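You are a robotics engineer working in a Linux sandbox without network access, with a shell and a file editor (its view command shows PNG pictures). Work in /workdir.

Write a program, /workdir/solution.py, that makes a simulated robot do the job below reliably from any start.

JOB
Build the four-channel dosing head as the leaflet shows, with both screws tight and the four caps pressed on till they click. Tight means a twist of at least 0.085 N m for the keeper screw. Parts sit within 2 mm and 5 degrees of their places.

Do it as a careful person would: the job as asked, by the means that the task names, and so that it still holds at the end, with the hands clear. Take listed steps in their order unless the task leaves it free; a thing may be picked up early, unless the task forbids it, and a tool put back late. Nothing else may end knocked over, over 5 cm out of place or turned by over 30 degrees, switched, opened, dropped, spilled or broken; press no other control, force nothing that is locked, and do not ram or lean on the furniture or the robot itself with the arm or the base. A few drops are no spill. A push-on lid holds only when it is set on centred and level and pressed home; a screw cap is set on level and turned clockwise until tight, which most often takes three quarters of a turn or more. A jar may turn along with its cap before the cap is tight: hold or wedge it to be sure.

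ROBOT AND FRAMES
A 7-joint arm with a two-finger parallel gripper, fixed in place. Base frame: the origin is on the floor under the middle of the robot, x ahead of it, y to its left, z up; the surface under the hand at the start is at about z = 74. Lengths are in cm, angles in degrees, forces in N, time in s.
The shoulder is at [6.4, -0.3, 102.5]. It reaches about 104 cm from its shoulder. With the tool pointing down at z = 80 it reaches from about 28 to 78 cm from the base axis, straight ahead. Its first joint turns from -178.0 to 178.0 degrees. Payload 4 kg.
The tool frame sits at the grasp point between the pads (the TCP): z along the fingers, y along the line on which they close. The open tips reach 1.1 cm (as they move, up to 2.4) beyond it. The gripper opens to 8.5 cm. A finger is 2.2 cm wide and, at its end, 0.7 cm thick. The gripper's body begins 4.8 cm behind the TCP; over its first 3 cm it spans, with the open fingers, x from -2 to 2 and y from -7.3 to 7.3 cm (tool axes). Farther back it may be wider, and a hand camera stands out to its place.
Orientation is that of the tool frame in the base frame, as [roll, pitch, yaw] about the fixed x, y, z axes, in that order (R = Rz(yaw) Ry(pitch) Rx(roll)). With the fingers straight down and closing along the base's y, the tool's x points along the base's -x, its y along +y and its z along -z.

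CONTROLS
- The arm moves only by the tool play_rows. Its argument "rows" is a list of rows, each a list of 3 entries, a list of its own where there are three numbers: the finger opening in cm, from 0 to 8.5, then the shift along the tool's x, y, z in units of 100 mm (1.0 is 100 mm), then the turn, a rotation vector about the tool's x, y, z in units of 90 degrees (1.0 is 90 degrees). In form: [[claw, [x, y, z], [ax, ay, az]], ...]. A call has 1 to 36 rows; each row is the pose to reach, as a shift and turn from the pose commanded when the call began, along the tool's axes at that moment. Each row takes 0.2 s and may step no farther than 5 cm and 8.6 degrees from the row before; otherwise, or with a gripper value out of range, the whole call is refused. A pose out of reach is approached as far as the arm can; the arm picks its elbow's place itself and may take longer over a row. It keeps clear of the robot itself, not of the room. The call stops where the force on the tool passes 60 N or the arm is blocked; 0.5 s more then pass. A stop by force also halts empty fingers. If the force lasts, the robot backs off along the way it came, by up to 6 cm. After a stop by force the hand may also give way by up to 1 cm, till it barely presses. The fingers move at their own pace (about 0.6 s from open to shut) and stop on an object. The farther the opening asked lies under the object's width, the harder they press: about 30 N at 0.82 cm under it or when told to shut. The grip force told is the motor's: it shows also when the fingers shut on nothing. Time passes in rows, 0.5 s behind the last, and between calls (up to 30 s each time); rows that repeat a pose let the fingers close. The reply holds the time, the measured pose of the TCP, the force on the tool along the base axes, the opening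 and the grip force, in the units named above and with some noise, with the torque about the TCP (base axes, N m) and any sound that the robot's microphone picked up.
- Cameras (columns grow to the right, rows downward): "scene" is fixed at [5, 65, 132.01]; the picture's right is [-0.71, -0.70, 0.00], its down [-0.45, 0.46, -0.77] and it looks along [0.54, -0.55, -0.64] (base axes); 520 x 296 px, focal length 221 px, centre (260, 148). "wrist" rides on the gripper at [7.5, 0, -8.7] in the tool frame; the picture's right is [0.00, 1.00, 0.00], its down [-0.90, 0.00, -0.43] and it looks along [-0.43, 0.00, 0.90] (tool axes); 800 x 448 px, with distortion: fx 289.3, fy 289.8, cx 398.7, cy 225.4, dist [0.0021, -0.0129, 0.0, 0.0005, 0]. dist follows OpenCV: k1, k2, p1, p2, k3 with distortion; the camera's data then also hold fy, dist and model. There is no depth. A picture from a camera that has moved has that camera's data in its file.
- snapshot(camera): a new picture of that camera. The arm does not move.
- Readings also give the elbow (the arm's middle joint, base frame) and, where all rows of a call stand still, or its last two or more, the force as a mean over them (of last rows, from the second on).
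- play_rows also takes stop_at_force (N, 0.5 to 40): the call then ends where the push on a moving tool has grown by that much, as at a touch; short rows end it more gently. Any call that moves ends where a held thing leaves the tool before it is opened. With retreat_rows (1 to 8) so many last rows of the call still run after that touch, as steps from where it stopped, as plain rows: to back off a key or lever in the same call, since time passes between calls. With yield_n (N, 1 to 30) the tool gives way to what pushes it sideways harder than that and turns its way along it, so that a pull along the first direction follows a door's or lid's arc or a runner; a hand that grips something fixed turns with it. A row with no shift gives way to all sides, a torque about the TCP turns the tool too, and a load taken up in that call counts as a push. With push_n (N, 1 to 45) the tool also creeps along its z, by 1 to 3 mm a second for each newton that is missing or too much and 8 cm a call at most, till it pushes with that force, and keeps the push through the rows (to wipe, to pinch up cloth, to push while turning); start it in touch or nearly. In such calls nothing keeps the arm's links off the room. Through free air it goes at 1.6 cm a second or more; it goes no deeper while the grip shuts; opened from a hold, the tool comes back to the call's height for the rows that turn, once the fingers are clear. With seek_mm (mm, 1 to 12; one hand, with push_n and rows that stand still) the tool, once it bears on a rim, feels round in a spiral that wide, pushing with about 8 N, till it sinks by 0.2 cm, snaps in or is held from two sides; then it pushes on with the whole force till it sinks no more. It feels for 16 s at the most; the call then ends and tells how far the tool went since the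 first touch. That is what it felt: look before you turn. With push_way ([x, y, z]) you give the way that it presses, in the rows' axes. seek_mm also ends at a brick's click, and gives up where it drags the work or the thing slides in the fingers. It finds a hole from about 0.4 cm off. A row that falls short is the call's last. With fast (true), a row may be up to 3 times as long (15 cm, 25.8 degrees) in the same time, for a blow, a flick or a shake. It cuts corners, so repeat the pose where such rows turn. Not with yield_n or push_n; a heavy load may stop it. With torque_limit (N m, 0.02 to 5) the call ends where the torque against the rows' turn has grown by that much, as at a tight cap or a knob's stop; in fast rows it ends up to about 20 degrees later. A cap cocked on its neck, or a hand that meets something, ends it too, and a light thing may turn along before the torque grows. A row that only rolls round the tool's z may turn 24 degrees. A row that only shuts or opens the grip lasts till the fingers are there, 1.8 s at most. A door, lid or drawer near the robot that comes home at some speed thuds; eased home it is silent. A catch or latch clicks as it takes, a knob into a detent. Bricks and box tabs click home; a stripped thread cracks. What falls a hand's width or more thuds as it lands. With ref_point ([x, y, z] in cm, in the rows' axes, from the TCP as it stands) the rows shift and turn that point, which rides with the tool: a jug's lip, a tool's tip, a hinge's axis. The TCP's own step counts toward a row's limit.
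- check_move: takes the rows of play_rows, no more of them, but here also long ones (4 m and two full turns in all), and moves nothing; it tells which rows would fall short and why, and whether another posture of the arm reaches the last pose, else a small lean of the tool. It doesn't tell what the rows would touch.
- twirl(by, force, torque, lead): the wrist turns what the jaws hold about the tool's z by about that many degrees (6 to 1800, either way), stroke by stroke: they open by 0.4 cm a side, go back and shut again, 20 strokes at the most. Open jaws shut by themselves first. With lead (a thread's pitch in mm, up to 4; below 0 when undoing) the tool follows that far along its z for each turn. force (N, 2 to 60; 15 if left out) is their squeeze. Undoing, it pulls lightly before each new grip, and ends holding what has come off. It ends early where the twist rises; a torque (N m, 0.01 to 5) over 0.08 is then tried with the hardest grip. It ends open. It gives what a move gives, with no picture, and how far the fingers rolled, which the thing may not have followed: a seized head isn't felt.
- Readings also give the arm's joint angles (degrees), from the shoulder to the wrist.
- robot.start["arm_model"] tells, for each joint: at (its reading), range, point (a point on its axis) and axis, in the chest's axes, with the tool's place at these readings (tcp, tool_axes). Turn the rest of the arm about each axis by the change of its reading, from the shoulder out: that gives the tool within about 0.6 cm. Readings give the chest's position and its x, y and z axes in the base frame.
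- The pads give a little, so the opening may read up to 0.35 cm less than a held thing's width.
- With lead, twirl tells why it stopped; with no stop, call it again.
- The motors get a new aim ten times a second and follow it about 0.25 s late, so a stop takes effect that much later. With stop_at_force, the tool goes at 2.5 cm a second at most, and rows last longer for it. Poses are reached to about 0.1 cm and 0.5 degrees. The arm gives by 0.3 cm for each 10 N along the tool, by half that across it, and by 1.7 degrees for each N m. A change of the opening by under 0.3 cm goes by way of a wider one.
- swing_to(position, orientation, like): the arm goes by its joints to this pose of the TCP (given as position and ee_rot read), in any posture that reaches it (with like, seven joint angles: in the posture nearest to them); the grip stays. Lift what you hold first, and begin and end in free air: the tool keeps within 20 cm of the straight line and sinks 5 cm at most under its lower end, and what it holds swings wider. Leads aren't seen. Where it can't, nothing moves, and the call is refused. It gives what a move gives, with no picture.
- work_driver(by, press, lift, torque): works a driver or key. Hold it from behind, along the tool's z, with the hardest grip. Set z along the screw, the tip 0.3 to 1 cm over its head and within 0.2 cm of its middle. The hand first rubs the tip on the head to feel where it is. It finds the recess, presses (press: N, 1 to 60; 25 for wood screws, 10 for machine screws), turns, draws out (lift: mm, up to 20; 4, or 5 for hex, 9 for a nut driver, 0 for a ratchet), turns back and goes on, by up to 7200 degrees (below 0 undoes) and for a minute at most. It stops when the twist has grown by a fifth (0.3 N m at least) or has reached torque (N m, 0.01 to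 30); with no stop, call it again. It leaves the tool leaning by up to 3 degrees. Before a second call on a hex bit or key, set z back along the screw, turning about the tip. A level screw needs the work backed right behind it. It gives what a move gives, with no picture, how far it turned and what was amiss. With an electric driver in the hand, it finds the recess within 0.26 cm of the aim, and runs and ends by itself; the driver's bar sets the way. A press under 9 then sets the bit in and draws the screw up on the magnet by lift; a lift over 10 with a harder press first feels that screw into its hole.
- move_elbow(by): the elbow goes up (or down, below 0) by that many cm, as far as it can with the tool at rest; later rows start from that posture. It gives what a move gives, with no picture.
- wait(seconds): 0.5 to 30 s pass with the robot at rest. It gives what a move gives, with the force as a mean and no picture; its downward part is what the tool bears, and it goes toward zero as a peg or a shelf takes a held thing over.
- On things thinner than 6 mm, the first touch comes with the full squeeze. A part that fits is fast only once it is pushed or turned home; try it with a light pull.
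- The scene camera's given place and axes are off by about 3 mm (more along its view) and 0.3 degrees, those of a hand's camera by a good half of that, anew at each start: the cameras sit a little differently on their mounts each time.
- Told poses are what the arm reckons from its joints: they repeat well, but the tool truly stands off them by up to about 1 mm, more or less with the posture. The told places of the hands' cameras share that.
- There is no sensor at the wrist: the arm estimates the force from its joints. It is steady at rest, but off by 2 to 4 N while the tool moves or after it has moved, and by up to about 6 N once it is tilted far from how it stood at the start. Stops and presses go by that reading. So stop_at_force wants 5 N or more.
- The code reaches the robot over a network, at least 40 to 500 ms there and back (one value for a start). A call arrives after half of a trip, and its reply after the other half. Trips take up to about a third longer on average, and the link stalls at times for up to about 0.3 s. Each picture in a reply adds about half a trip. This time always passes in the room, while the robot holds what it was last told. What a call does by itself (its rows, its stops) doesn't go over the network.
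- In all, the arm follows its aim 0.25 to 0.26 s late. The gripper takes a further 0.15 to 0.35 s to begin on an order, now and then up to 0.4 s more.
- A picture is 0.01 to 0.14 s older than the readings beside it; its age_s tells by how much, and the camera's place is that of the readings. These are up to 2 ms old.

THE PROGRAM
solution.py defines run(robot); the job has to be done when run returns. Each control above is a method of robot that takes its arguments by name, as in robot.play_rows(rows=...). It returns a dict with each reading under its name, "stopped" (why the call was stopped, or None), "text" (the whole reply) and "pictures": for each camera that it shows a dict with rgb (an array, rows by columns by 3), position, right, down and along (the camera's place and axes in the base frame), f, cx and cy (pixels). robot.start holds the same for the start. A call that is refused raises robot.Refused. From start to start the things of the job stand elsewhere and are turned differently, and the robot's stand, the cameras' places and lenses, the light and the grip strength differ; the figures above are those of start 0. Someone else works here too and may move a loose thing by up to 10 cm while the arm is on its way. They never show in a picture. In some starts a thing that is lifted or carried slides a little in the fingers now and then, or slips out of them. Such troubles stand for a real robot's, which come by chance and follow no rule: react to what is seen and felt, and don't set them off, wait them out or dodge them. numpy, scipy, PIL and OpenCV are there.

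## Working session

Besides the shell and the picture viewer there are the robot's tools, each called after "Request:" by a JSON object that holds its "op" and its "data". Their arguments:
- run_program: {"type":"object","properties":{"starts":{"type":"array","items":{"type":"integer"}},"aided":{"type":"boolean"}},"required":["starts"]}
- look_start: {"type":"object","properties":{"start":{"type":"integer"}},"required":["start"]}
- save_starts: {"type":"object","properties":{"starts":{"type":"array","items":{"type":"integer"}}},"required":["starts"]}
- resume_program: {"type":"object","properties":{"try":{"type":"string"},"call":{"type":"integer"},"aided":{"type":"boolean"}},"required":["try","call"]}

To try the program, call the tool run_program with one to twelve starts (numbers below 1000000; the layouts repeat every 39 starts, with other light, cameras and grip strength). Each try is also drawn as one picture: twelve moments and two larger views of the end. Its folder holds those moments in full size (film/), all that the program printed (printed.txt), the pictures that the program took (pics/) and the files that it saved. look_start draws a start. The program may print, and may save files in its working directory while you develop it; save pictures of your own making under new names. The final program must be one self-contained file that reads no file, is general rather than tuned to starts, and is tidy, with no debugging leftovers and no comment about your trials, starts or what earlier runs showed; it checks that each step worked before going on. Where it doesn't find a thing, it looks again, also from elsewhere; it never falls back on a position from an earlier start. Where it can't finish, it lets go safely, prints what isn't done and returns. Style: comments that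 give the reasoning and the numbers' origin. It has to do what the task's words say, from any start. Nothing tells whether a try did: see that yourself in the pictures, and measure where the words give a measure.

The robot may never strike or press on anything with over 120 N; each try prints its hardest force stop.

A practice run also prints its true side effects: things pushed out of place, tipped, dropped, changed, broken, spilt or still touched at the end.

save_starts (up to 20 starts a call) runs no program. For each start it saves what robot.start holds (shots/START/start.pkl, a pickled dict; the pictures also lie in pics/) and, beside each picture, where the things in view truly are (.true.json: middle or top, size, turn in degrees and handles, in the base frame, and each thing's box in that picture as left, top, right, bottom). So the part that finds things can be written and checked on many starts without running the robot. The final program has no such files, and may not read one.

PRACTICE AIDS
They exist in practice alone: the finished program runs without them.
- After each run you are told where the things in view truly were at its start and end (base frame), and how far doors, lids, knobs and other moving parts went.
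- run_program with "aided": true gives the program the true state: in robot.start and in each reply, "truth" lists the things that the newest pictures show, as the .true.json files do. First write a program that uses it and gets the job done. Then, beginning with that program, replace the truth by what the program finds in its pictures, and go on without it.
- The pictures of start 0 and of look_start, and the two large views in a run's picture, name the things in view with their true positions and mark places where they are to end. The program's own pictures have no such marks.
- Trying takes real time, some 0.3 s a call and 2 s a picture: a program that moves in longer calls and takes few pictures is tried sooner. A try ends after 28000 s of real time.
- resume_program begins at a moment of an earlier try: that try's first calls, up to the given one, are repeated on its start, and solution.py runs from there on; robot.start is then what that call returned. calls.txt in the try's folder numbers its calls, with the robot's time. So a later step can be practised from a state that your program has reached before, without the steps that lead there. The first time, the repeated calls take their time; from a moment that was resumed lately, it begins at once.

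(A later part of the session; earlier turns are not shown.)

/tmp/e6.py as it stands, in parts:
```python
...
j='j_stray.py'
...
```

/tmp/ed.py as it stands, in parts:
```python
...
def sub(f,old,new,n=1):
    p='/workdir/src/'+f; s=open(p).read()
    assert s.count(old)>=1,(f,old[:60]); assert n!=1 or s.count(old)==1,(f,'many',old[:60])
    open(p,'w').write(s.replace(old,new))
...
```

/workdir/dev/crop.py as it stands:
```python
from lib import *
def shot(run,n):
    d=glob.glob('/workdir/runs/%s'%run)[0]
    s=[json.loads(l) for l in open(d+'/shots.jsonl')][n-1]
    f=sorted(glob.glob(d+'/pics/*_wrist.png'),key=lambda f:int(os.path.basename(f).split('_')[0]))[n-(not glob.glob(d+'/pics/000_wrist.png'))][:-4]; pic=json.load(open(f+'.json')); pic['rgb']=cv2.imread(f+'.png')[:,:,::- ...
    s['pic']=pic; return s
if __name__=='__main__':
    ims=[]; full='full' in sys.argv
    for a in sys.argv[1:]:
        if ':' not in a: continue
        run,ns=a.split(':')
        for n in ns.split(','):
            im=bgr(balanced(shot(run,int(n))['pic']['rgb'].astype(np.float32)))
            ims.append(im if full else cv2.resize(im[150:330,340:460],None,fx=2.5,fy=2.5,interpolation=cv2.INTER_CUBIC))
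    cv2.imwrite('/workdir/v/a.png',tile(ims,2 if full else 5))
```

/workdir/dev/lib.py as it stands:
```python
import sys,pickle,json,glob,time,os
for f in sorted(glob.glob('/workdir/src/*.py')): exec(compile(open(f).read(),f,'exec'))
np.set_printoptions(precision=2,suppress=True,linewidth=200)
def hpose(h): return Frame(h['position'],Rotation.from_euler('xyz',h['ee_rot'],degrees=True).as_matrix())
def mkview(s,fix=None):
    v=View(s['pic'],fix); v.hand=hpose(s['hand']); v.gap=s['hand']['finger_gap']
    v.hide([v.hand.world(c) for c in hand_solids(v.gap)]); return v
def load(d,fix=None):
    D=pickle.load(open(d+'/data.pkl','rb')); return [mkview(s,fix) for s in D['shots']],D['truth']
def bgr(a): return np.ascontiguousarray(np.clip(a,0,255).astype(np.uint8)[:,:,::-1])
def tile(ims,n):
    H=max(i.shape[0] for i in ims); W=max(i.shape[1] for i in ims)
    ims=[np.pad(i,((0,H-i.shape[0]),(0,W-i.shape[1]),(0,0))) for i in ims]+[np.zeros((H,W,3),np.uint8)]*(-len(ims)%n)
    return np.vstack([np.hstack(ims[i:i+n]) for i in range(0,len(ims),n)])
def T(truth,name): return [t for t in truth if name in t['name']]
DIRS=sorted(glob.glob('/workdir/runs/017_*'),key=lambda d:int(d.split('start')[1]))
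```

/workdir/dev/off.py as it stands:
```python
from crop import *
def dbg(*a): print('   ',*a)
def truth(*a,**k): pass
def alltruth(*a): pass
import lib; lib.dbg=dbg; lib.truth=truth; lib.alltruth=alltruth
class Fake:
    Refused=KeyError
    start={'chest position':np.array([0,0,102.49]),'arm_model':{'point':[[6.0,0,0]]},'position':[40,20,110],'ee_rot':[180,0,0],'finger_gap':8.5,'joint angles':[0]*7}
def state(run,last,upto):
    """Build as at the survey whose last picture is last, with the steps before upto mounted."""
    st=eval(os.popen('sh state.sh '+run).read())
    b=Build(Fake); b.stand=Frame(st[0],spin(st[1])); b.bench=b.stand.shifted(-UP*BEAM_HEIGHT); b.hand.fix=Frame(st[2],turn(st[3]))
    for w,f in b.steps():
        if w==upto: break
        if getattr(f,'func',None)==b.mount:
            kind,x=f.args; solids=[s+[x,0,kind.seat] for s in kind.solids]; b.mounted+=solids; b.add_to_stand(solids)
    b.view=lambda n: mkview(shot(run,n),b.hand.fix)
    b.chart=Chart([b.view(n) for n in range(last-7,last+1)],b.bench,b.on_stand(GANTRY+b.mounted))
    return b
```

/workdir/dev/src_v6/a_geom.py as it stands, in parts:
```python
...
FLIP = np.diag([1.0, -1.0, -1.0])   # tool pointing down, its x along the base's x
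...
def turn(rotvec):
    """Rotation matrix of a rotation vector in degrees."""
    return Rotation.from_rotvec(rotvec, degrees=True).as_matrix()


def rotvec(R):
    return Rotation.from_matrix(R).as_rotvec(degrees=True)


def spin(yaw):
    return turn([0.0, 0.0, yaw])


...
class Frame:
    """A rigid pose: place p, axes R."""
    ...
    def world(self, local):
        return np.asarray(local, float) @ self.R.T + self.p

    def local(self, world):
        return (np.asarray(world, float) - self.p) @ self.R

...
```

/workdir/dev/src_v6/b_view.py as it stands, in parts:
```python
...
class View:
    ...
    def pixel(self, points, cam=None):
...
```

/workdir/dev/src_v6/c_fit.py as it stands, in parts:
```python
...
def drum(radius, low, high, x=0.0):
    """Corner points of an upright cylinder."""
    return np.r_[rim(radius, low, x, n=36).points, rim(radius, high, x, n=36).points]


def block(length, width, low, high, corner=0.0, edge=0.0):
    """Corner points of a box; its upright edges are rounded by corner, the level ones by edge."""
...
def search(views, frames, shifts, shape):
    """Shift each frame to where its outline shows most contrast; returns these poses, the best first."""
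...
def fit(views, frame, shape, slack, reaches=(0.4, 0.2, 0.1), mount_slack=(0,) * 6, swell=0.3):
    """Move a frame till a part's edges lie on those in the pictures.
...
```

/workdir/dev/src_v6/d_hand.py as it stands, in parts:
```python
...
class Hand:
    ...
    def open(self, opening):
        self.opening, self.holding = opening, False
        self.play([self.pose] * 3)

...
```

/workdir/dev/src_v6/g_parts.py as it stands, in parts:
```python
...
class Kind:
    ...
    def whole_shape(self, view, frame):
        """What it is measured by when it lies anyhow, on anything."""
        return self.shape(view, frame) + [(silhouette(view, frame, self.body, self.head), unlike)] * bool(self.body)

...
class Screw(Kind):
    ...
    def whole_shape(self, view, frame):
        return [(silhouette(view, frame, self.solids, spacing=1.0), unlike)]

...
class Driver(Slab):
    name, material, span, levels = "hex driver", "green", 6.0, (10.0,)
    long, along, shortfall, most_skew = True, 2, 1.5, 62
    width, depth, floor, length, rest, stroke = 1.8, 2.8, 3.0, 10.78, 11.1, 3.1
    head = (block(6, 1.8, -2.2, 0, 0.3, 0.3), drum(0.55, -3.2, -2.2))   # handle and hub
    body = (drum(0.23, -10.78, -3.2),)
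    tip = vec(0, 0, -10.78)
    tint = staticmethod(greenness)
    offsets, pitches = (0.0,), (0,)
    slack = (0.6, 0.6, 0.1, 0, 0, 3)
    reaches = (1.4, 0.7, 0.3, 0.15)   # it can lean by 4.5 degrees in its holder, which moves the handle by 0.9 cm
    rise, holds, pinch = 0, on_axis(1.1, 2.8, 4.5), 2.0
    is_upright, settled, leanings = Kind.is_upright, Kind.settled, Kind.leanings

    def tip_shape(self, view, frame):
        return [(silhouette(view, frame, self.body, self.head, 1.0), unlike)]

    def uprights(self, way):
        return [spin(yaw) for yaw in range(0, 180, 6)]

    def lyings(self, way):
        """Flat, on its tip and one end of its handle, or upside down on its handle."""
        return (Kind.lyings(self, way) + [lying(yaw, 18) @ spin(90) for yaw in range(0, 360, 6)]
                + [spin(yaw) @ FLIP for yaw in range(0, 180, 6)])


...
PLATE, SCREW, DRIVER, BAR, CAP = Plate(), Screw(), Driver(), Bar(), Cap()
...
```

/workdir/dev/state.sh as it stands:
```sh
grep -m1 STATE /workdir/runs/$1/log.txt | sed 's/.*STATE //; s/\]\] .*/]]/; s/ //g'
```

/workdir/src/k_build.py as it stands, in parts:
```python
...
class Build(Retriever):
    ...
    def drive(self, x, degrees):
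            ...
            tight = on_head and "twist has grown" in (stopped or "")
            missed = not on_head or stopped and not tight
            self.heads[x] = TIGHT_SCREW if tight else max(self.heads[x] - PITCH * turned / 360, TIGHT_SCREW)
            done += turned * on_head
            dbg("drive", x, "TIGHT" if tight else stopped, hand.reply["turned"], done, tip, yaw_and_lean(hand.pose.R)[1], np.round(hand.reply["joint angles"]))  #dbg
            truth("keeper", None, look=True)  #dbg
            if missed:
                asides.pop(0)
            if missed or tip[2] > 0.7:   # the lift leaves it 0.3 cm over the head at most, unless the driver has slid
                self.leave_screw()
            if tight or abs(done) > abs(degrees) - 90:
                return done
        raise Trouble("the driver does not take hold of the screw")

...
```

```bash
cd /workdir/dev; grep -n "== driver" -A6 ../runs/028_start11[12]/log.txt | cut -c1-130; cat > t37.py <<'E'
from off import *
ims=[]
for run in ('028_start111','028_start112'):
    L=open('../runs/%s/log.txt'%run).read().split('== driver')[1].split('\n')
    import re
    ab=[l for l in L if ' above ' in l][0]; n=int(re.search(r' p(\d+)',ab).group(1))
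    nums=[float(x) for x in re.findall(r'-?\d+\.\d*',ab)]
    st=eval(os.popen('sh state.sh '+run).read()); fix=Frame(st[2],turn(st[3]))
    vs=[mkview(shot(run,k),fix) for k in (n,n+1,n+2)]
    part=Frame(nums[1:4],spin(nums[6])); print(part.p, fit(vs[:1],part,DRIVER.shape,DRIVER.slack,(.3,.12))[0].p,fit(vs[1:2],part,DRIVER.shape,DRIVER.slack,(.3,.12))[0].p, vs[1].hand.R[:,0])
    p2,a=fit(vs[:2],part,DRIVER.shape,(0.6,0.6,1,0,0,3),(.3,.12)); print('free z',p2.p,a)
    g=[l for l in L if ' gripped ' in l][0]; h=[float(x) for x in re.findall(r'-?\d+\.\d*',g)][1:4]
    for v,f in ((vs[0],part),(vs[1],part),(vs[2],vs[2].hand@Frame(h,FLIP))):
        pts=np.concatenate([o.points for o,_ in DRIVER.whole_shape(v,f)]); uv=v.pixel(f.world(pts))
        c0=np.rint((uv.min(0)+uv.max(0))/2).astype(int)-[60,90]; c0=np.clip(c0,0,[680,268])
        im=cv2.resize(bgr(v.rgb)[c0[1]:c0[1]+180,c0[0]:c0[0]+120],None,fx=4,fy=4,interpolation=cv2.INTER_CUBIC)
        for p in uv: cv2.circle(im,tuple(np.rint((p-c0+.5)*4).astype(int)),1,(0,0,255),-1)
        ims.append(im)
cv2.imwrite('/workdir/v/a.png',tile(ims,3))
E
python t37.py
```

```text
../runs/028_start111/log.txt:77: 625 c226 p60  == driver
../runs/028_start111/log.txt-78- 625 c226 p60  grip (0, 0, 0.0) 0.09061982663860975
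../runs/028_start111/log.txt-79- 631 c228 p61  above 0.91 [ 50.66 -34.55  85.1 ] [0.  0.  6.8] 
../runs/028_start111/log.txt-80- 642 c233 p62  gripped 1.79 [ 0.    0.   -0.38] [1.1, 0.2, 1.6]
../runs/028_start111/log.txt-81- 647 c236 p63  inspected 0.77 [-0.13 -0.07 -0.15] [-0.2 -1.6 -1.8]
../runs/028_start111/log.txt-82- 647 c236 p63  inspected 1.0 [-0.13 -0.07 -0.15] [-0.2 -1.6 -1.8]
../runs/028_start111/log.txt-83- 652 c239 p64  head 1.0 [6.89 0.06 2.  ] tip [ 0.18  0.11 10.54]
--
../runs/028_start112/log.txt:58: 481 c179 p42  == driver
../runs/028_start112/log.txt-59- 481 c179 p42  grip (0, 0, 0.0) 0.9939913220722567
../runs/028_start112/log.txt-60- 486 c181 p43  above 0.93 [60.56  7.07 85.04] [ 0.  0. 12.] 
../runs/028_start112/log.txt-61- 499 c187 p44  gripped 1.8 [-0.01  0.   -0.45] [-0.5, -2.2, 0.9]
../runs/028_start112/log.txt-62- 505 c190 p45  inspected 0.94 [-0.22 -0.03 -0.19] [ 0.1 -1.3  0.4]
../runs/028_start112/log.txt-63- 505 c190 p45  inspected 1.0 [-0.22 -0.03 -0.19] [ 0.1 -1.3  0.4]
../runs/028_start112/log.txt-64- 511 c193 p46  head 1.0 [ 6.87 -0.03  2.  ] tip [-0.01  0.02 10.52]
[ 50.66 -34.55  85.1 ] [ 50.66 -34.55  85.07] [ 50.53 -34.58  84.98] [ 0.99  0.12 -0.  ]
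free z [ 50.66 -34.56  85.12] 0.8733766233766234
[60.56  7.07 85.04] [60.56  7.07 85.  ] [60.43  7.04 84.89] [ 0.98  0.21 -0.01]
free z [60.55  7.07 85.05] 0.8790849673202614
```

View /workdir/v/a.png

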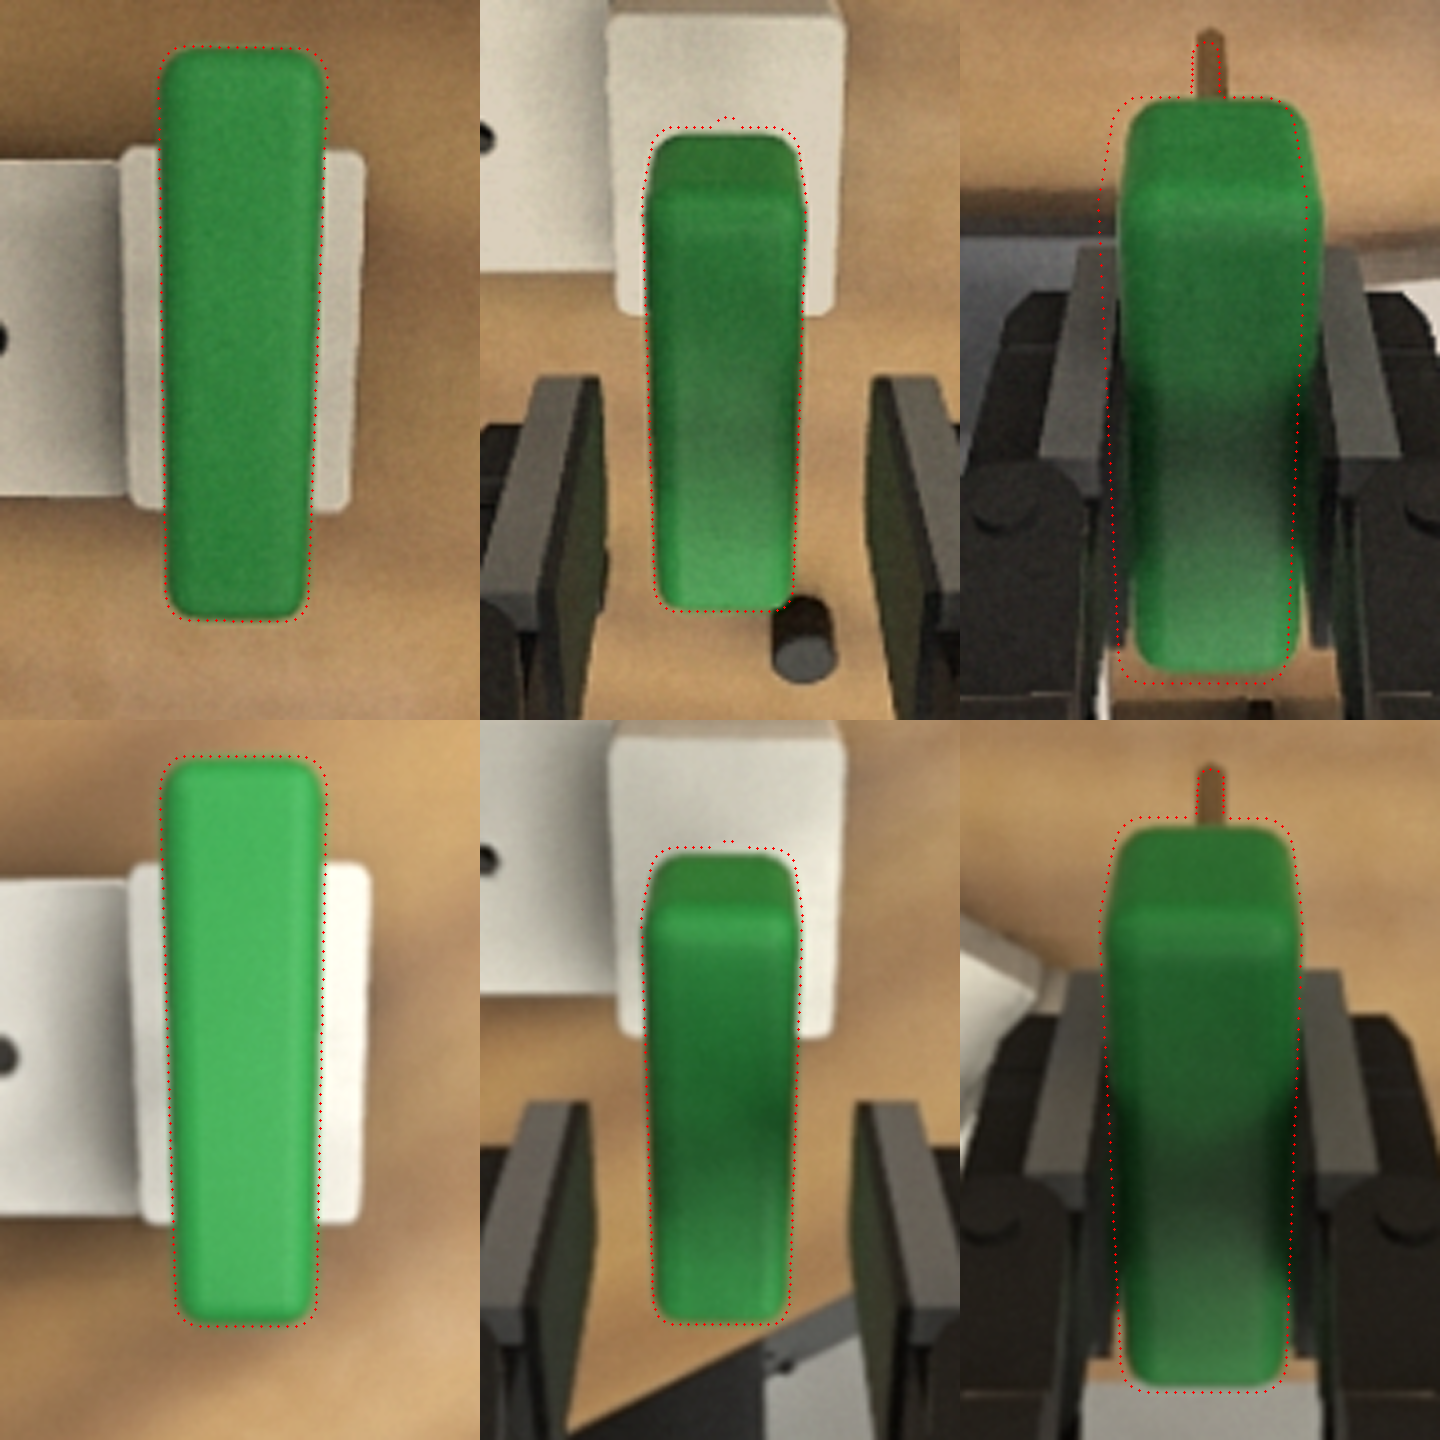

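```bash
cd /workdir/dev; cat > t38.py <<'E'
from off import *
import re, multiprocessing as mp
C=[]
for run in ['028_start%d'%s for s in (101,111,112,113,114,115,116,118)]:
    L=open('../runs/%s/log.txt'%run).read().split('== driver')[1].split('\n')
    ab=[l for l in L if ' above ' in l][0]; n=int(re.search(r' p(\d+)',ab).group(1))
    nums=[float(x) for x in re.findall(r'-?\d+\.\d*',ab)]
    st=eval(os.popen('sh state.sh '+run).read()); fix=Frame(st[2],turn(st[3]))
    vs=[mkview(shot(run,k),fix) for k in (n,n+1,n+2)]
    g=[l for l in L if ' gripped ' in l][0]; h=[float(x) for x in re.findall(r'-?\d+\.\d*',g)][1:4]
    C.append((vs,Frame(nums[1:4],spin(nums[6])),h))
def one(par):
    ln,w,th,r=par; DRIVER.head=(block(ln,w,-th,0,r,r),drum(0.55,-3.2,-th)); out=[]
    for vs,part,h in C:
        a=fit(vs[:1],part,DRIVER.shape,(.6,.6,0,0,0,3),(.3,.12)); b=fit(vs[1:2],part,DRIVER.shape,(.6,.6,0,0,0,3),(.3,.12)); j=fit(vs[:2],part,DRIVER.shape,(.6,.6,.1,0,0,3),(.3,.12))
        f=vs[2].hand@Frame(h,FLIP); i=fit(vs[2:],f,DRIVER.whole_shape,(.25,.03,.25,1,6,1),(.9,.5,.25,.12))
        out.append([a[1],b[1],j[1],(b[0].p-a[0].p)@vs[1].hand.R[:,0],i[1],*f.local(i[0].p)[::2],rotvec(f.R.T@i[0].R)[1],*(f.local(i[0].world(DRIVER.tip))-DRIVER.tip)[::2]])
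    return par,np.median(out,0)
if __name__=='__main__':
    with mp.Pool(2) as P:
        for par,o in P.imap(one,eval(sys.argv[1])): print(par,o)
E
python t38.py "[(6,1.8,2.2,.3),(6,1.8,2.0,.3),(6,1.8,1.8,.3),(6,1.8,2.2,.45),(6,1.8,2.0,.45),(6,1.8,1.8,.45),(5.9,1.75,2.0,.4),(5.9,1.7,1.8,.4)]"
```

```text
(6, 1.8, 2.2, 0.3) [ 0.91  0.87  0.87 -0.06  0.92 -0.15 -0.18 -1.5   0.14 -0.18]
(6, 1.8, 2.0, 0.3) [ 0.91  0.91  0.92 -0.01  0.76 -0.06 -0.13 -1.04  0.15 -0.13]
(6, 1.8, 1.8, 0.3) [ 0.91  0.9   0.91  0.01  0.71  0.07 -0.06 -0.57  0.18 -0.06]
(6, 1.8, 2.2, 0.45) [ 0.95  0.99  1.   -0.08  0.98  0.01  0.02 -1.03  0.2   0.02]
(6, 1.8, 2.0, 0.45) [ 0.95  0.89  0.95 -0.03  0.87  0.13  0.09 -0.49  0.22  0.09]
(6, 1.8, 1.8, 0.45) [ 0.95  0.88  0.95 -0.08  0.82  0.24  0.15 -0.    0.24  0.15]
(5.9, 1.75, 2.0, 0.4) [ 0.9   0.89  0.92 -0.04  0.98  0.18  0.13 -0.32  0.24  0.13]
(5.9, 1.7, 1.8, 0.4) [ 0.92  0.89  0.95 -0.05  0.98  0.3   0.21  0.17  0.27  0.21]
```

```bash
cd /workdir/dev; python t38.py "[(6,1.8,2.2,.4),(6,1.8,2.2,.5),(6,1.8,2.2,.55),(6,1.8,2.1,.5),(6,1.8,2.3,.5),(6,1.76,2.2,.45)]"
```

```text
(6, 1.8, 2.2, 0.4) [ 1.    1.    1.   -0.06  0.98 -0.05 -0.05 -1.2   0.18 -0.05]
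(6, 1.8, 2.2, 0.5) [ 0.88  0.87  0.97 -0.08  0.92  0.06  0.08 -0.89  0.23  0.08]
(6, 1.8, 2.2, 0.55) [ 0.83  0.82  0.89 -0.06  0.84  0.1   0.14 -0.75  0.25  0.14]
(6, 1.8, 2.1, 0.5) [ 0.88  0.87  0.94 -0.04  0.85  0.12  0.12 -0.64  0.24  0.12]
(6, 1.8, 2.3, 0.5) [ 0.88  0.96  0.98 -0.11  0.92 -0.01  0.04 -1.2   0.22  0.05]
(6, 1.76, 2.2, 0.45) [ 1.    1.    1.   -0.06  0.98  0.01  0.01 -1.12  0.22  0.02]
```

```bash
cd /workdir; python - <<'E'
exec(open('/tmp/ed.py').read())
sub('g_parts.py',"block(6, 1.8, -2.2, 0, 0.3, 0.3)","block(6, 1.8, -2.2, 0, 0.4, 0.4)")
sub('k_build.py',"tip[2] > 0.7:   # the lift leaves it 0.3 cm over","tip[2] > 0.85:   # the lift leaves it 0.5 cm over")
E
python dev/mk.py
```

```text
2345 lines
```

Request:
{"op": "run_program", "data": {"starts": [119,120,121,122,123,124,125,126,127,128,129,130]}}

```text
start 119: the program ran to its end; ended at 1845 s after 369 calls; force stops 0; side effects: none; picture: runs/032_start119/film.png
truly, at the start (base frame, cm): wide syringe barrel middle [66.2, 18.8, 78.2], turned -80.0 degrees; wide plunger middle [61.4, -27.1, 78.6], turned -96.0 degrees; narrow syringe barrel middle [64.9, 26.3, 78.2], turned -80.0 degrees; narrow plunger middle [62.1, -19.5, 78.6], turned -96.0 degrees; narrow syringe barrel middle [65.5, 22.6, 78.2], turned -80.0 degrees; narrow plunger middle [61.7, -23.3, 78.6], turned -96.0 degrees; wide syringe barrel middle [66.8, 15.1, 78.2], turned -80.0 degrees; wide plunger middle [61.0, -30.9, 78.6], turned -96.0 degrees; keeper plate middle [42.5, 27.9, 74.3], turned 103.0 degrees; drive bar middle [40.1, 5.7, 75.7], turned -88.0 degrees; retaining cap middle [70.4, -22.2, 74.7], turned 71.0 degrees; retaining cap middle [74.1, -27.5, 74.7], turned -79.0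 degrees; retaining cap middle [58.7, -39.4, 74.7], turned -51.0 degrees; retaining cap middle [38.7, -15.1, 74.7], turned 59.0 degrees; keeper screw middle [53.2, -18.3, 75.0], turned 21.0 degrees; keeper screw middle [68.5, -38.4, 75.0], turned 96.0 degrees
truly, at the end (base frame, cm): wide syringe barrel middle [53.5, -4.4, 81.0], turned -66.0 degrees; wide plunger middle [61.4, -27.1, 78.6], turned -96.0 degrees; narrow syringe barrel middle [53.6, 1.5, 81.0], turned -127.0 degrees; narrow plunger middle [62.1, -19.5, 78.6], turned -96.0 degrees; narrow syringe barrel middle [53.6, -1.5, 81.0], turned 130.0 degrees; narrow plunger middle [61.7, -23.3, 78.6], turned -96.0 degrees; wide syringe barrel middle [53.6, 4.6, 81.1], turned -136.0 degrees; wide plunger middle [61.0, -30.9, 78.6], turned -96.0 degrees; keeper plate middle [53.6, 0.0, 84.4], turned 88.0 degrees; drive bar middle [40.1, 5.7, 75.7], turned -88.0 degrees; retaining cap middle [58.7, -39.4, 74.7], turned -51.0 degrees; retaining cap middle [38.7, -15.1, 74.7], turned 59.0 degrees; keeper screw middle [53.8, 6.8, 85.0], turned 39.0 degrees; green hex driver middle [46.4, -22.8, 79.7], turned 1.0 degrees; screw holder middle [46.5, -18.8, 75.7], turned -88.0 degrees; plunger holder middle [61.6, -25.2, 75.9], turned -96.0 degrees
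Trying again: the driver does not take hold of the screw
Stopped because a screw turns without tightening. Not done: tightening, plunger 1, plunger 2, plunger 3, plunger 4, drive bar, cap 1, cap 2, cap 3, cap 4.

start 120: the program ran to its end; ended at 2172 s after 607 calls; force stops 0; side effects: none; picture: runs/032_start120/film.png
truly, at the start (base frame, cm): wide syringe barrel middle [57.8, 15.6, 78.2], turned -110.0 degrees; wide plunger middle [60.1, -27.4, 78.6], turned -89.0 degrees; narrow syringe barrel middle [60.4, 22.7, 78.2], turned -110.0 degrees; narrow plunger middle [60.0, -19.8, 78.6], turned -89.0 degrees; narrow syringe barrel middle [59.1, 19.2, 78.2], turned -110.0 degrees; narrow plunger middle [60.0, -23.6, 78.6], turned -89.0 degrees; wide syringe barrel middle [56.6, 12.0, 78.2], turned -110.0 degrees; wide plunger middle [60.1, -31.2, 78.6], turned -89.0 degrees; keeper plate middle [42.6, 20.4, 75.2], turned 132.0 degrees; drive bar middle [35.1, -18.0, 75.7], turned -94.0 degrees; retaining cap middle [29.5, -1.5, 74.7], turned 53.0 degrees; retaining cap middle [50.9, -49.4, 74.7], turned 75.0 degrees; retaining cap middle [56.2, -40.1, 74.7], turned -166.0 degrees; keeper screw middle [42.6, -26.0, 75.0], turned -40.0 degrees; keeper screw middle [62.2, -10.1, 75.0], turned 159.0 degrees; green hex driver middle [44.5, -40.6, 79.7], turned 7.0 degrees
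truly, at the end (base frame, cm): keeper plate middle [48.6, -10.0, 83.8], turned 89.0 degrees; drive bar middle [48.6, -10.0, 86.6], turned -90.0 degrees; retaining cap middle [48.6, -8.5, 87.9], turned -171.0 degrees; retaining cap middle [48.6, -5.5, 87.9], turned -133.0 degrees; retaining cap middle [48.6, -11.5, 87.9], turned 47.0 degrees; retaining cap middle [48.7, -14.5, 87.9], turned 159.0 degrees; head stand middle [48.6, -10.0, 81.8], turned -90.0 degrees; plunger holder middle [60.0, -25.5, 75.9], turned -89.0 degrees; plate rest middle [35.2, -18.0, 74.6], turned -94.0 degrees; green hex driver middle [44.7, -40.5, 79.7], turned 7.0 degrees; screw holder middle [44.1, -36.6, 75.7], turned -82.0 degrees; leaflet middle [81.8, -5.2, 87.3], turned -89.0 degrees; plate rest middle [48.7, 12.5, 74.6], turned -95.0 degrees; barrel holder middle [58.5, 17.4, 76.5], turned -110.0 degrees
Trying again: the part slipped out of the fingers

start 121: the program ran to its end; ended at 4662 s after 1103 calls; force stops 0; side effects: head rest was pushed out of place; picture: runs/032_start121/film.png
truly, at the start (base frame, cm): wide syringe barrel middle [37.9, 57.8, 78.2], turned -66.0 degrees; wide plunger middle [69.9, 21.5, 78.6], turned -42.0 degrees; narrow syringe barrel middle [34.8, 64.7, 78.2], turned -66.0 degrees; narrow plunger middle [64.3, 26.6, 78.6], turned -42.0 degrees; narrow syringe barrel middle [36.4, 61.2, 78.2], turned -66.0 degrees; narrow plunger middle [67.1, 24.0, 78.6], turned -42.0 degrees; wide syringe barrel middle [39.4, 54.3, 78.2], turned -66.0 degrees; wide plunger middle [72.7, 18.9, 78.6], turned -42.0 degrees; keeper plate middle [20.4, 43.9, 74.3], turned -78.0 degrees; drive bar middle [41.4, 25.8, 75.7],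 turned -53.0 degrees; retaining cap middle [71.5, 6.1, 74.7], turned 126.0 degrees; retaining cap middle [73.4, 35.9, 74.7], turned 79.0 degrees; retaining cap middle [53.8, 5.9, 74.7], turned -173.0 degrees; retaining cap middle [61.8, 43.3, 74.7], turned -144.0 degrees; keeper screw middle [60.0, 37.2, 75.0], turned -106.0 degrees; green hex driver middle [62.7, 13.5, 79.7], turned 55.0 degrees
truly, at the end (base frame, cm): keeper plate middle [44.7, 37.8, 83.8], turned 135.0 degrees; drive bar middle [44.5, 37.6, 89.0], turned -46.0 degrees; retaining cap middle [73.4, 35.9, 74.7], turned 79.0 degrees; retaining cap middle [61.8, 43.3, 74.7], turned -144.0 degrees; plate rest middle [9.9, 57.9, 74.6], turned -109.0 degrees; plate rest middle [4.3, 60.5, 74.6], turned 88.0 degrees; barrel holder middle [37.1, 59.5, 76.5], turned -67.0 degrees
Trying again: the part slipped out of the fingers
Trying again: the fingers do not get down beside the hex driver
Trying again: a move fell short: None
Trying again: the part slipped out of the fingers
Trying again: the drive bar first had to be shifted out of a tight place
Trying again: the drive bar could not be set right
Trying again: the drive bar is not where it was put
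Trying again: the fingers missed the drive bar
Trying again: the drive bar is not where it was put
Trying again: the part slipped out of the fingers
Trying again: the drive bar is not where it was put
Stopped because the drive bar is not where it was put. Not done: drive bar, cap 1, cap 2, cap 3, cap 4.

start 122: the program ran to its end; ended at 2086 s after 539 calls; force stops 0; side effects: none; picture: runs/032_start122/film.png
truly, at the start (base frame, cm): wide syringe barrel middle [34.8, 61.5, 78.2], turned -70.0 degrees; narrow syringe barrel middle [32.1, 68.6, 78.2], turned -70.0 degrees; narrow plunger middle [65.3, 35.0, 78.6], turned -45.0 degrees; narrow syringe barrel middle [33.5, 65.1, 78.2], turned -70.0 degrees; narrow plunger middle [68.0, 32.3, 78.6], turned -45.0 degrees; wide syringe barrel middle [36.1, 57.9, 78.2], turned -70.0 degrees; keeper plate middle [27.3, 43.7, 75.0], turned 46.0 degrees; drive bar middle [33.5, 27.9, 75.7], turned -42.0 degrees; retaining cap middle [75.5, 17.4, 74.7], turned 76.0 degrees; retaining cap middle [35.1, 19.2, 74.7], turned -44.0 degrees; retaining cap middle [69.6, 20.0, 74.7], turned 66.0 degrees
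truly, at the end (base frame, cm): keeper plate middle [45.0, 37.9, 83.8], turned -46.0 degrees; drive bar middle [44.9, 37.9, 86.6], turned -45.0 degrees; retaining cap middle [43.8, 39.0, 87.9], turned -178.0 degrees; retaining cap middle [48.1, 34.7, 87.9], turned -105.0 degrees; retaining cap middle [41.7, 41.1, 87.9], turned 160.0 degrees; retaining cap middle [46.0, 36.8, 87.9], turned 167.0 degrees; head stand middle [44.9, 37.8, 81.8], turned -45.0 degrees; green hex driver middle [53.1, 13.2, 79.7], turned 36.0 degrees; plate rest middle [33.5, 28.0, 74.6], turned -42.0 degrees; screw holder middle [50.7, 16.3, 75.7], turned -53.0 degrees; plunger holder middle [69.4, 31.0, 75.9], turned -45.0 degrees; leaflet middle [70.4, 58.3, 87.3], turned -49.0 degrees; plate rest middle [27.9, 52.7, 74.6], turned -45.0 degrees; barrel holder middle [34.1, 63.3, 76.5], turned -70.0 degrees

start 123: the program did not end by itself; ended at 379 s after 142 calls; force stops 0; side effects: none; picture: runs/032_start123/film.png
truly, at the start (base frame, cm): wide syringe barrel middle [35.5, 50.8, 78.2], turned -36.0 degrees; wide plunger middle [74.4, 18.1, 78.6], turned -13.0 degrees; narrow syringe barrel middle [29.3, 55.2, 78.2], turned -36.0 degrees; narrow plunger middle [67.0, 19.9, 78.6], turned -13.0 degrees; narrow syringe barrel middle [32.4, 53.0, 78.2], turned -36.0 degrees; narrow plunger middle [70.7, 19.0, 78.6], turned -13.0 degrees; wide syringe barrel middle [38.6, 48.6, 78.2], turned -36.0 degrees; wide plunger middle [78.1, 17.3, 78.6], turned -13.0 degrees; keeper plate middle [28.4, 36.2, 74.6], turned -76.0 degrees; drive bar middle [43.4, 17.2, 75.7], turned -49.0 degrees; retaining cap middle [47.3, 41.7, 74.7], turned 177.0 degrees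; retaining cap middle [78.6, 6.6, 74.7], turned -59.0 degrees; retaining cap middle [52.9, 39.3, 74.7], turned -34.0 degrees; retaining cap middle [64.4, 30.0, 74.7], turned 97.0 degrees; keeper screw middle [29.3, 20.8, 75.0], turned 76.0 degrees; keeper screw middle [45.7, 7.5, 75.0], turned 79.0 degrees
truly, at the end (base frame, cm): wide syringe barrel middle [51.6, 24.1, 81.0], turned -130.0 degrees; wide plunger middle [74.4, 18.1, 78.6], turned -13.0 degrees; narrow syringe barrel middle [47.4, 28.3, 81.0], turned -56.0 degrees; narrow plunger middle [67.0, 19.9, 78.6], turned -13.0 degrees; narrow syringe barrel middle [49.5, 26.2, 81.0], turned -170.0 degrees; narrow plunger middle [70.7, 19.0, 78.6], turned -13.0 degrees; wide plunger middle [78.1, 17.3, 78.6], turned -13.0 degrees; keeper plate middle [48.5, 27.3, 83.8], turned 135.0 degrees; drive bar middle [43.4, 17.2, 75.7], turned -49.0 degrees; retaining cap middle [47.3, 41.7, 74.7], turned 177.0 degrees; retaining cap middle [78.6, 6.6, 74.7], turned -59.0 degrees; retaining cap middle [52.9, 39.3, 74.7], turned -34.0 degrees; retaining cap middle [64.4, 30.0, 74.7], turned 97.0 degrees; keeper screw middle [29.3, 20.8, 75.0], turned 76.0 degrees; keeper screw middle [45.7, 7.5, 75.0], turned 79.0 degrees; plunger holder middle [72.6, 18.6, 75.9], turned -13.0 degrees

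start 124: the program did not end by itself; ended at 402 s after 143 calls; force stops 0; side effects: none; picture: runs/032_start124/film.png
truly, at the start (base frame, cm): wide syringe barrel middle [33.3, 60.3, 78.2], turned -55.0 degrees; wide plunger middle [65.0, 25.1, 78.6], turned -58.0 degrees; narrow syringe barrel middle [29.0, 66.6, 78.2], turned -55.0 degrees; narrow plunger middle [60.9, 31.6, 78.6], turned -58.0 degrees; narrow syringe barrel middle [31.2, 63.5, 78.2], turned -55.0 degrees; narrow plunger middle [62.9, 28.4, 78.6], turned -58.0 degrees; wide syringe barrel middle [35.5, 57.2, 78.2], turned -55.0 degrees; wide plunger middle [67.0, 21.9, 78.6], turned -58.0 degrees; keeper plate middle [18.5, 50.8, 75.1], turned 106.0 degrees; drive bar middle [32.0, 25.7, 75.7], turned -41.0 degrees; retaining cap middle [73.1, 14.9, 74.7], turned 66.0 degrees; retaining cap middle [43.8, 13.3, 74.7], turned 72.0 degrees; retaining cap middle [78.8, 21.4, 74.7], turned 2.0 degrees; retaining cap middle [29.2, 20.0, 74.7], turned 102.0 degrees; keeper screw middle [20.5, 37.3, 75.0], turned -26.0 degrees; head stand middle [41.4, 34.3, 81.8], turned -45.0 degrees
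truly, at the end (base frame, cm): wide syringe barrel middle [44.5, 31.2, 81.0], turned -143.0 degrees; wide plunger middle [65.0, 25.1, 78.6], turned -58.0 degrees; narrow plunger middle [60.9, 31.6, 78.6], turned -58.0 degrees; narrow plunger middle [62.9, 28.4, 78.6], turned -58.0 degrees; wide plunger middle [67.0, 21.9, 78.6], turned -58.0 degrees; keeper plate middle [41.3, 34.4, 83.8], turned -45.0 degrees; drive bar middle [32.0, 25.7, 75.7], turned -41.0 degrees; retaining cap middle [73.1, 14.9, 74.7], turned 66.0 degrees; retaining cap middle [43.8, 13.3, 74.7], turned 72.0 degrees; retaining cap middle [78.8, 21.4, 74.7], turned 2.0 degrees; retaining cap middle [29.2, 20.0, 74.7], turned 102.0 degrees; keeper screw middle [59.2, 4.0, 75.0], turned -146.0 degrees; green hex driver middle [59.7, 13.2, 79.7], turned 27.0 degrees; plunger holder middle [63.9, 26.8, 75.9], turned -58.0 degrees; screw holder middle [58.0, 16.8, 75.7], turned -63.0 degrees; head stand middle [41.4, 34.3, 81.8], turned -45.0 degrees

start 125: the program did not end by itself; ended at 1531 s after 409 calls; force stops 0; side effects: none; picture: runs/032_start125/film.png
truly, at the start (base frame, cm): wide syringe barrel middle [31.7, 67.1, 78.2], turned -58.0 degrees; wide plunger middle [65.5, 27.5, 78.6], turned -44.0 degrees; narrow syringe barrel middle [27.6, 73.5, 78.2], turned -58.0 degrees; narrow plunger middle [60.1, 32.8, 78.6], turned -44.0 degrees; narrow syringe barrel middle [29.6, 70.3, 78.2], turned -58.0 degrees; narrow plunger middle [62.8, 30.2, 78.6], turned -44.0 degrees; wide syringe barrel middle [33.7, 63.9, 78.2], turned -58.0 degrees; wide plunger middle [68.2, 24.8, 78.6], turned -44.0 degrees; keeper plate middle [20.8, 50.2, 74.3], turned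 -72.0 degrees; drive bar middle [32.1, 31.4, 75.7], turned -42.0 degrees; retaining cap middle [55.3, 19.0, 74.7], turned -52.0 degrees; retaining cap middle [51.2, 26.5, 74.7], turned 105.0 degrees; retaining cap middle [52.7, 41.7, 74.7], turned 43.0 degrees; retaining cap middle [57.9, 45.7, 74.7], turned -170.0 degrees; keeper screw middle [50.7, 50.8, 75.0], turned 176.0 degrees; green hex driver middle [46.8, 13.9, 79.7], turned 27.0 degrees
truly, at the end (base frame, cm): wide syringe barrel middle [38.4, 44.7, 81.0], turned -116.0 degrees; wide plunger middle [65.5, 27.5, 78.6], turned -44.0 degrees; wide syringe barrel middle [44.7, 38.3, 81.0], turned -151.0 degrees; wide plunger middle [38.4, 44.7, 83.8], turned -35.0 degrees; keeper plate middle [41.5, 41.5, 83.8], turned -46.0 degrees; drive bar middle [32.1, 31.4, 75.7], turned -42.0 degrees; retaining cap middle [55.3, 19.0, 74.7], turned -52.0 degrees; retaining cap middle [51.2, 26.5, 74.7], turned 105.0 degrees; retaining cap middle [52.7, 41.7, 74.7], turned 43.0 degrees; retaining cap middle [57.9, 45.7, 74.7], turned -170.0 degrees; keeper screw middle [46.4, 36.6, 83.7], turned 96.0 degrees; keeper screw middle [36.7, 46.4, 83.6], turned -112.0 degrees; plunger holder middle [64.2, 28.8, 75.9], turned -44.0 degrees; green hex driver middle [46.8, 13.9, 79.7], turned 26.0 degrees; head stand middle [41.5, 41.5, 81.8], turned -45.0 degrees; leaflet middle [63.2, 64.0, 87.3], turned -54.0 degrees

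start 126: the program ran to its end; ended at 2871 s after 762 calls; force stops 0; side effects: none; picture: runs/032_start126/film.png
truly, at the start (base frame, cm): wide syringe barrel middle [39.3, 62.5, 78.2], turned -51.0 degrees; wide plunger middle [74.7, 28.9, 78.6], turned -42.0 degrees; narrow syringe barrel middle [34.5, 68.4, 78.2], turned -51.0 degrees; narrow plunger middle [69.1, 34.0, 78.6], turned -42.0 degrees; narrow syringe barrel middle [36.9, 65.5, 78.2], turned -51.0 degrees; narrow plunger middle [71.9, 31.4, 78.6], turned -42.0 degrees; wide syringe barrel middle [41.7, 59.5, 78.2], turned -51.0 degrees; wide plunger middle [77.6, 26.4, 78.6], turned -42.0 degrees; keeper plate middle [20.6, 58.7, 75.5], turned -96.0 degrees; drive bar middle [35.1, 36.0, 75.7], turned -32.0 degrees; retaining cap middle [71.1, 11.8, 74.7], turned 103.0 degrees; keeper screw middle [37.2, 50.3, 75.0], turned 0.0 degrees; plate rest middle [35.1, 36.0, 74.6], turned -32.0 degrees; head stand middle [48.4, 41.4, 81.8], turned -45.0 degrees; plate rest middle [24.0, 53.6, 74.6], turned -70.0 degrees
truly, at the end (base frame, cm): keeper plate middle [48.4, 41.4, 83.8], turned 135.0 degrees; drive bar middle [48.5, 41.4, 86.6], turned -45.0 degrees; retaining cap middle [49.5, 40.4, 87.9], turned -120.0 degrees; retaining cap middle [51.7, 38.3, 87.9], turned 68.0 degrees; retaining cap middle [45.4, 44.6, 87.9], turned -52.0 degrees; retaining cap middle [47.4, 42.5, 87.9], turned 63.0 degrees; head stand middle [48.5, 41.4, 81.8], turned -45.0 degrees; green hex driver middle [63.3, 22.6, 79.7], turned 45.0 degrees; screw holder middle [60.5, 25.5, 75.7], turned -46.0 degrees; plate rest middle [35.1, 36.1, 74.6], turned -32.0 degrees; leaflet middle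 [72.3, 56.5, 87.3], turned -45.0 degrees; plunger holder middle [73.3, 30.2, 75.9], turned -42.0 degrees; barrel holder middle [38.1, 64.0, 76.5], turned -51.0 degrees
Trying again: the part slipped out of the fingers
Trying again: the part slipped out of the fingers
Trying again: the hex driver is not where it was put
Trying again: the part slipped out of the fingers

start 127: the program ran to its end; ended at 1867 s after 568 calls; force stops 0; side effects: none; picture: runs/032_start127/film.png
truly, at the start (base frame, cm): wide syringe barrel middle [36.0, 64.7, 78.2], turned -21.0 degrees; wide plunger middle [63.1, 31.7, 78.6], turned -68.0 degrees; narrow syringe barrel middle [29.0, 67.5, 78.2], turned -21.0 degrees; narrow plunger middle [60.3, 38.8, 78.6], turned -68.0 degrees; narrow syringe barrel middle [32.5, 66.1, 78.2], turned -21.0 degrees; narrow plunger middle [61.7, 35.2, 78.6], turned -68.0 degrees; wide syringe barrel middle [39.6, 63.4, 78.2], turned -21.0 degrees; wide plunger middle [64.6, 28.2, 78.6], turned -68.0 degrees; keeper plate middle [17.3, 49.5, 74.3], turned 116.0 degrees; drive bar middle [33.8, 33.3, 75.7], turned -34.0 degrees; retaining cap middle [68.7, 20.2, 74.7], turned -135.0 degrees; retaining cap middle [53.5, 9.5, 74.7], turned 136.0 degrees; retaining cap middle [57.2, 5.4, 74.7], turned -55.0 degrees; retaining cap middle [46.4, 17.1, 74.7], turned 2.0 degrees; keeper screw middle [49.8, 16.0, 75.0], turned 138.0 degrees; keeper screw middle [71.6, 36.2, 75.0], turned 107.0 degrees
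truly, at the end (base frame, cm): keeper plate middle [41.5, 41.5, 83.8], turned 134.0 degrees; drive bar middle [41.5, 41.5, 86.6], turned 135.0 degrees; retaining cap middle [40.4, 42.5, 87.9], turned -30.0 degrees; retaining cap middle [38.3, 44.7, 87.9], turned -114.0 degrees; retaining cap middle [42.6, 40.4, 87.9], turned 52.0 degrees; retaining cap middle [44.7, 38.3, 87.9], turned -88.0 degrees; head stand middle [41.4, 41.4, 81.8], turned -45.0 degrees; green hex driver middle [55.6, 20.7, 79.7], turned 59.0 degrees; plate rest middle [33.8, 33.4, 74.6], turned -34.0 degrees; plunger holder middle [62.4, 33.5, 75.9], turned -68.0 degrees; screw holder middle [52.1, 22.7, 75.7], turned -31.0 degrees; leaflet middle [68.2, 58.4, 87.3], turned -42.0 degrees; barrel holder middle [34.3, 65.4, 76.5], turned -21.0 degrees; plate rest middle [24.4, 56.2, 74.6], turned -45.0 degrees

start 128: the program ran to its end; ended at 2455 s after 635 calls; force stops 0; side effects: none; picture: runs/032_start128/film.png
truly, at the start (base frame, cm): wide syringe barrel middle [41.8, 51.5, 78.2], turned -46.0 degrees; wide plunger middle [68.5, 21.2, 78.6], turned -45.0 degrees; narrow syringe barrel middle [36.6, 57.0, 78.2], turned -46.0 degrees; narrow plunger middle [63.2, 26.6, 78.6], turned -45.0 degrees; narrow syringe barrel middle [39.2, 54.2, 78.2], turned -46.0 degrees; narrow plunger middle [65.9, 23.9, 78.6], turned -45.0 degrees; wide syringe barrel middle [44.4, 48.7, 78.2], turned -46.0 degrees; wide plunger middle [71.2, 18.5, 78.6], turned -45.0 degrees; keeper plate middle [20.7, 47.3, 75.1], turned -128.0 degrees; drive bar middle [39.8, 20.0, 75.7], turned -37.0 degrees; retaining cap middle [47.6, 6.3, 74.7], turned 150.0 degrees; retaining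 cap middle [53.8, 43.5, 74.7], turned 2.0 degrees; retaining cap middle [51.3, 0.6, 74.7], turned -120.0 degrees; retaining cap middle [70.5, 11.5, 74.7], turned 122.0 degrees; keeper screw middle [71.7, 25.9, 75.0], turned 112.0 degrees; keeper screw middle [60.4, 32.1, 75.0], turned 14.0 degrees
truly, at the end (base frame, cm): keeper plate middle [45.0, 30.8, 83.8], turned 135.0 degrees; drive bar middle [45.0, 30.8, 86.6], turned -45.0 degrees; retaining cap middle [43.9, 31.9, 87.9], turned 110.0 degrees; retaining cap middle [48.2, 27.7, 87.9], turned -98.0 degrees; retaining cap middle [41.8, 34.0, 87.9], turned -89.0 degrees; retaining cap middle [46.1, 29.8, 87.9], turned 32.0 degrees; head stand middle [44.9, 30.8, 81.8], turned -45.0 degrees; plate rest middle [39.8, 20.0, 74.6], turned -37.0 degrees; green hex driver middle [61.6, 5.8, 79.7], turned 65.0 degrees; plunger holder middle [67.2, 22.6, 75.9], turned -45.0 degrees; leaflet middle [69.1, 50.3, 87.3], turned -51.0 degrees; screw holder middle [58.1, 7.7, 75.7], turned -26.0 degrees; barrel holder middle [40.5, 52.9, 76.5], turned -46.0 degrees; plate rest middle [25.5, 46.8, 74.6], turned -74.0 degrees
Trying again: a move fell short: None

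start 129: the program ran to its end; ended at 1947 s after 528 calls; force stops 0; side effects: none; picture: runs/032_start129/film.png
truly, at the start (base frame, cm): wide syringe barrel middle [38.8, 54.2, 78.2], turned -7.0 degrees; wide plunger middle [72.7, 16.0, 78.6], turned -49.0 degrees; narrow syringe barrel middle [31.3, 55.2, 78.2], turned -7.0 degrees; narrow plunger middle [67.8, 21.8, 78.6], turned -49.0 degrees; narrow syringe barrel middle [35.1, 54.7, 78.2], turned -7.0 degrees; narrow plunger middle [70.3, 18.9, 78.6], turned -49.0 degrees; wide syringe barrel middle [42.6, 53.8, 78.2], turned -7.0 degrees; wide plunger middle [75.2, 13.1, 78.6], turned -49.0 degrees; keeper plate middle [28.5, 34.6, 74.3], turned -3.0 degrees; drive bar middle [41.2, 13.2, 75.7], turned -46.0 degrees; retaining cap middle [63.9, 34.4, 74.7], turned -50.0 degrees; retaining cap middle [54.5, 2.7, 74.7], turned 27.0 degrees; keeper screw middle [41.2, 44.2, 75.0], turned -177.0 degrees; keeper screw middle [81.9, 24.4, 75.0], turned -12.0 degrees; green hex driver middle [63.8, 5.5, 79.7], turned 60.0 degrees; plate rest middle [41.2, 13.2, 74.6], turned -46.0 degrees
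truly, at the end (base frame, cm): keeper plate middle [48.4, 27.2, 83.8], turned -45.0 degrees; drive bar middle [48.5, 27.2, 86.6], turned -45.0 degrees; retaining cap middle [47.4, 28.3, 87.9], turned 45.0 degrees; retaining cap middle [49.5, 26.2, 87.9], turned -91.0 degrees; retaining cap middle [45.3, 30.4, 87.9], turned -58.0 degrees; retaining cap middle [51.7, 24.1, 87.9], turned 87.0 degrees; head stand middle [48.4, 27.2, 81.8], turned -45.0 degrees; green hex driver middle [63.6, 5.8, 79.7], turned 61.0 degrees; plate rest middle [41.1, 13.1, 74.6], turned -46.0 degrees; screw holder middle [60.2, 7.9, 75.7], turned -29.0 degrees; plunger holder middle [71.5, 17.5, 75.9], turned -49.0 degrees; leaflet middle [71.9, 50.6, 87.3], turned -52.0 degrees; plate rest middle [31.5, 42.1, 74.6], turned -45.0 degrees; barrel holder middle [37.0, 54.5, 76.5], turned -7.0 degrees

start 130: the program ran to its end; ended at 1722 s after 509 calls; force stops 0; side effects: none; picture: runs/032_start130/film.png
truly, at the start (base frame, cm): wide syringe barrel middle [74.0, 19.6, 78.2], turned -94.0 degrees; wide plunger middle [70.8, -20.1, 78.6], turned -88.0 degrees; narrow syringe barrel middle [74.6, 27.1, 78.2], turned -94.0 degrees; narrow plunger middle [70.5, -12.6, 78.6], turned -88.0 degrees; narrow syringe barrel middle [74.3, 23.4, 78.2], turned -94.0 degrees; narrow plunger middle [70.7, -16.3, 78.6], turned -88.0 degrees; wide syringe barrel middle [73.7, 15.8, 78.2], turned -94.0 degrees; wide plunger middle [70.9, -23.9, 78.6], turned -88.0 degrees; keeper plate middle [56.7, 30.3, 74.6], turned -31.0 degrees; drive bar middle [48.3, 5.9, 75.7], turned -80.0 degrees; retaining cap middle [83.5, -22.5, 74.7], turned -5.0 degrees; retaining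 cap middle [52.5, -22.6, 74.7], turned -115.0 degrees; retaining cap middle [73.7, -2.4, 74.7], turned -91.0 degrees; retaining cap middle [58.4, -8.7, 74.7], turned -102.0 degrees; keeper screw middle [76.7, -1.9, 75.0], turned 150.0 degrees; keeper screw middle [52.6, -10.4, 75.0], turned 6.0 degrees
truly, at the end (base frame, cm): keeper plate middle [63.4, 5.0, 83.8], turned 89.0 degrees; drive bar middle [63.4, 5.0, 86.6], turned 90.0 degrees; retaining cap middle [63.4, 0.6, 87.9], turned 84.0 degrees; retaining cap middle [63.4, 3.5, 87.9], turned 2.0 degrees; retaining cap middle [63.4, 6.6, 87.9], turned -22.0 degrees; retaining cap middle [63.4, 9.5, 87.9], turned -99.0 degrees; head stand middle [63.4, 5.0, 81.8], turned -90.0 degrees; green hex driver middle [61.2, -21.4, 79.7], turned -1.0 degrees; plate rest middle [48.2, 5.9, 74.6], turned -80.0 degrees; screw holder middle [61.4, -17.4, 75.7], turned -91.0 degrees; plunger holder middle [70.7, -18.2, 75.9], turned -88.0 degrees; barrel holder middle [74.1, 21.5, 76.5], turned -95.0 degrees; leaflet middle [96.5, 2.5, 87.3], turned -92.0 degrees; plate rest middle [62.0, 27.5, 74.6], turned -90.0 degrees
Trying again: the part slipped out of the fingers
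```

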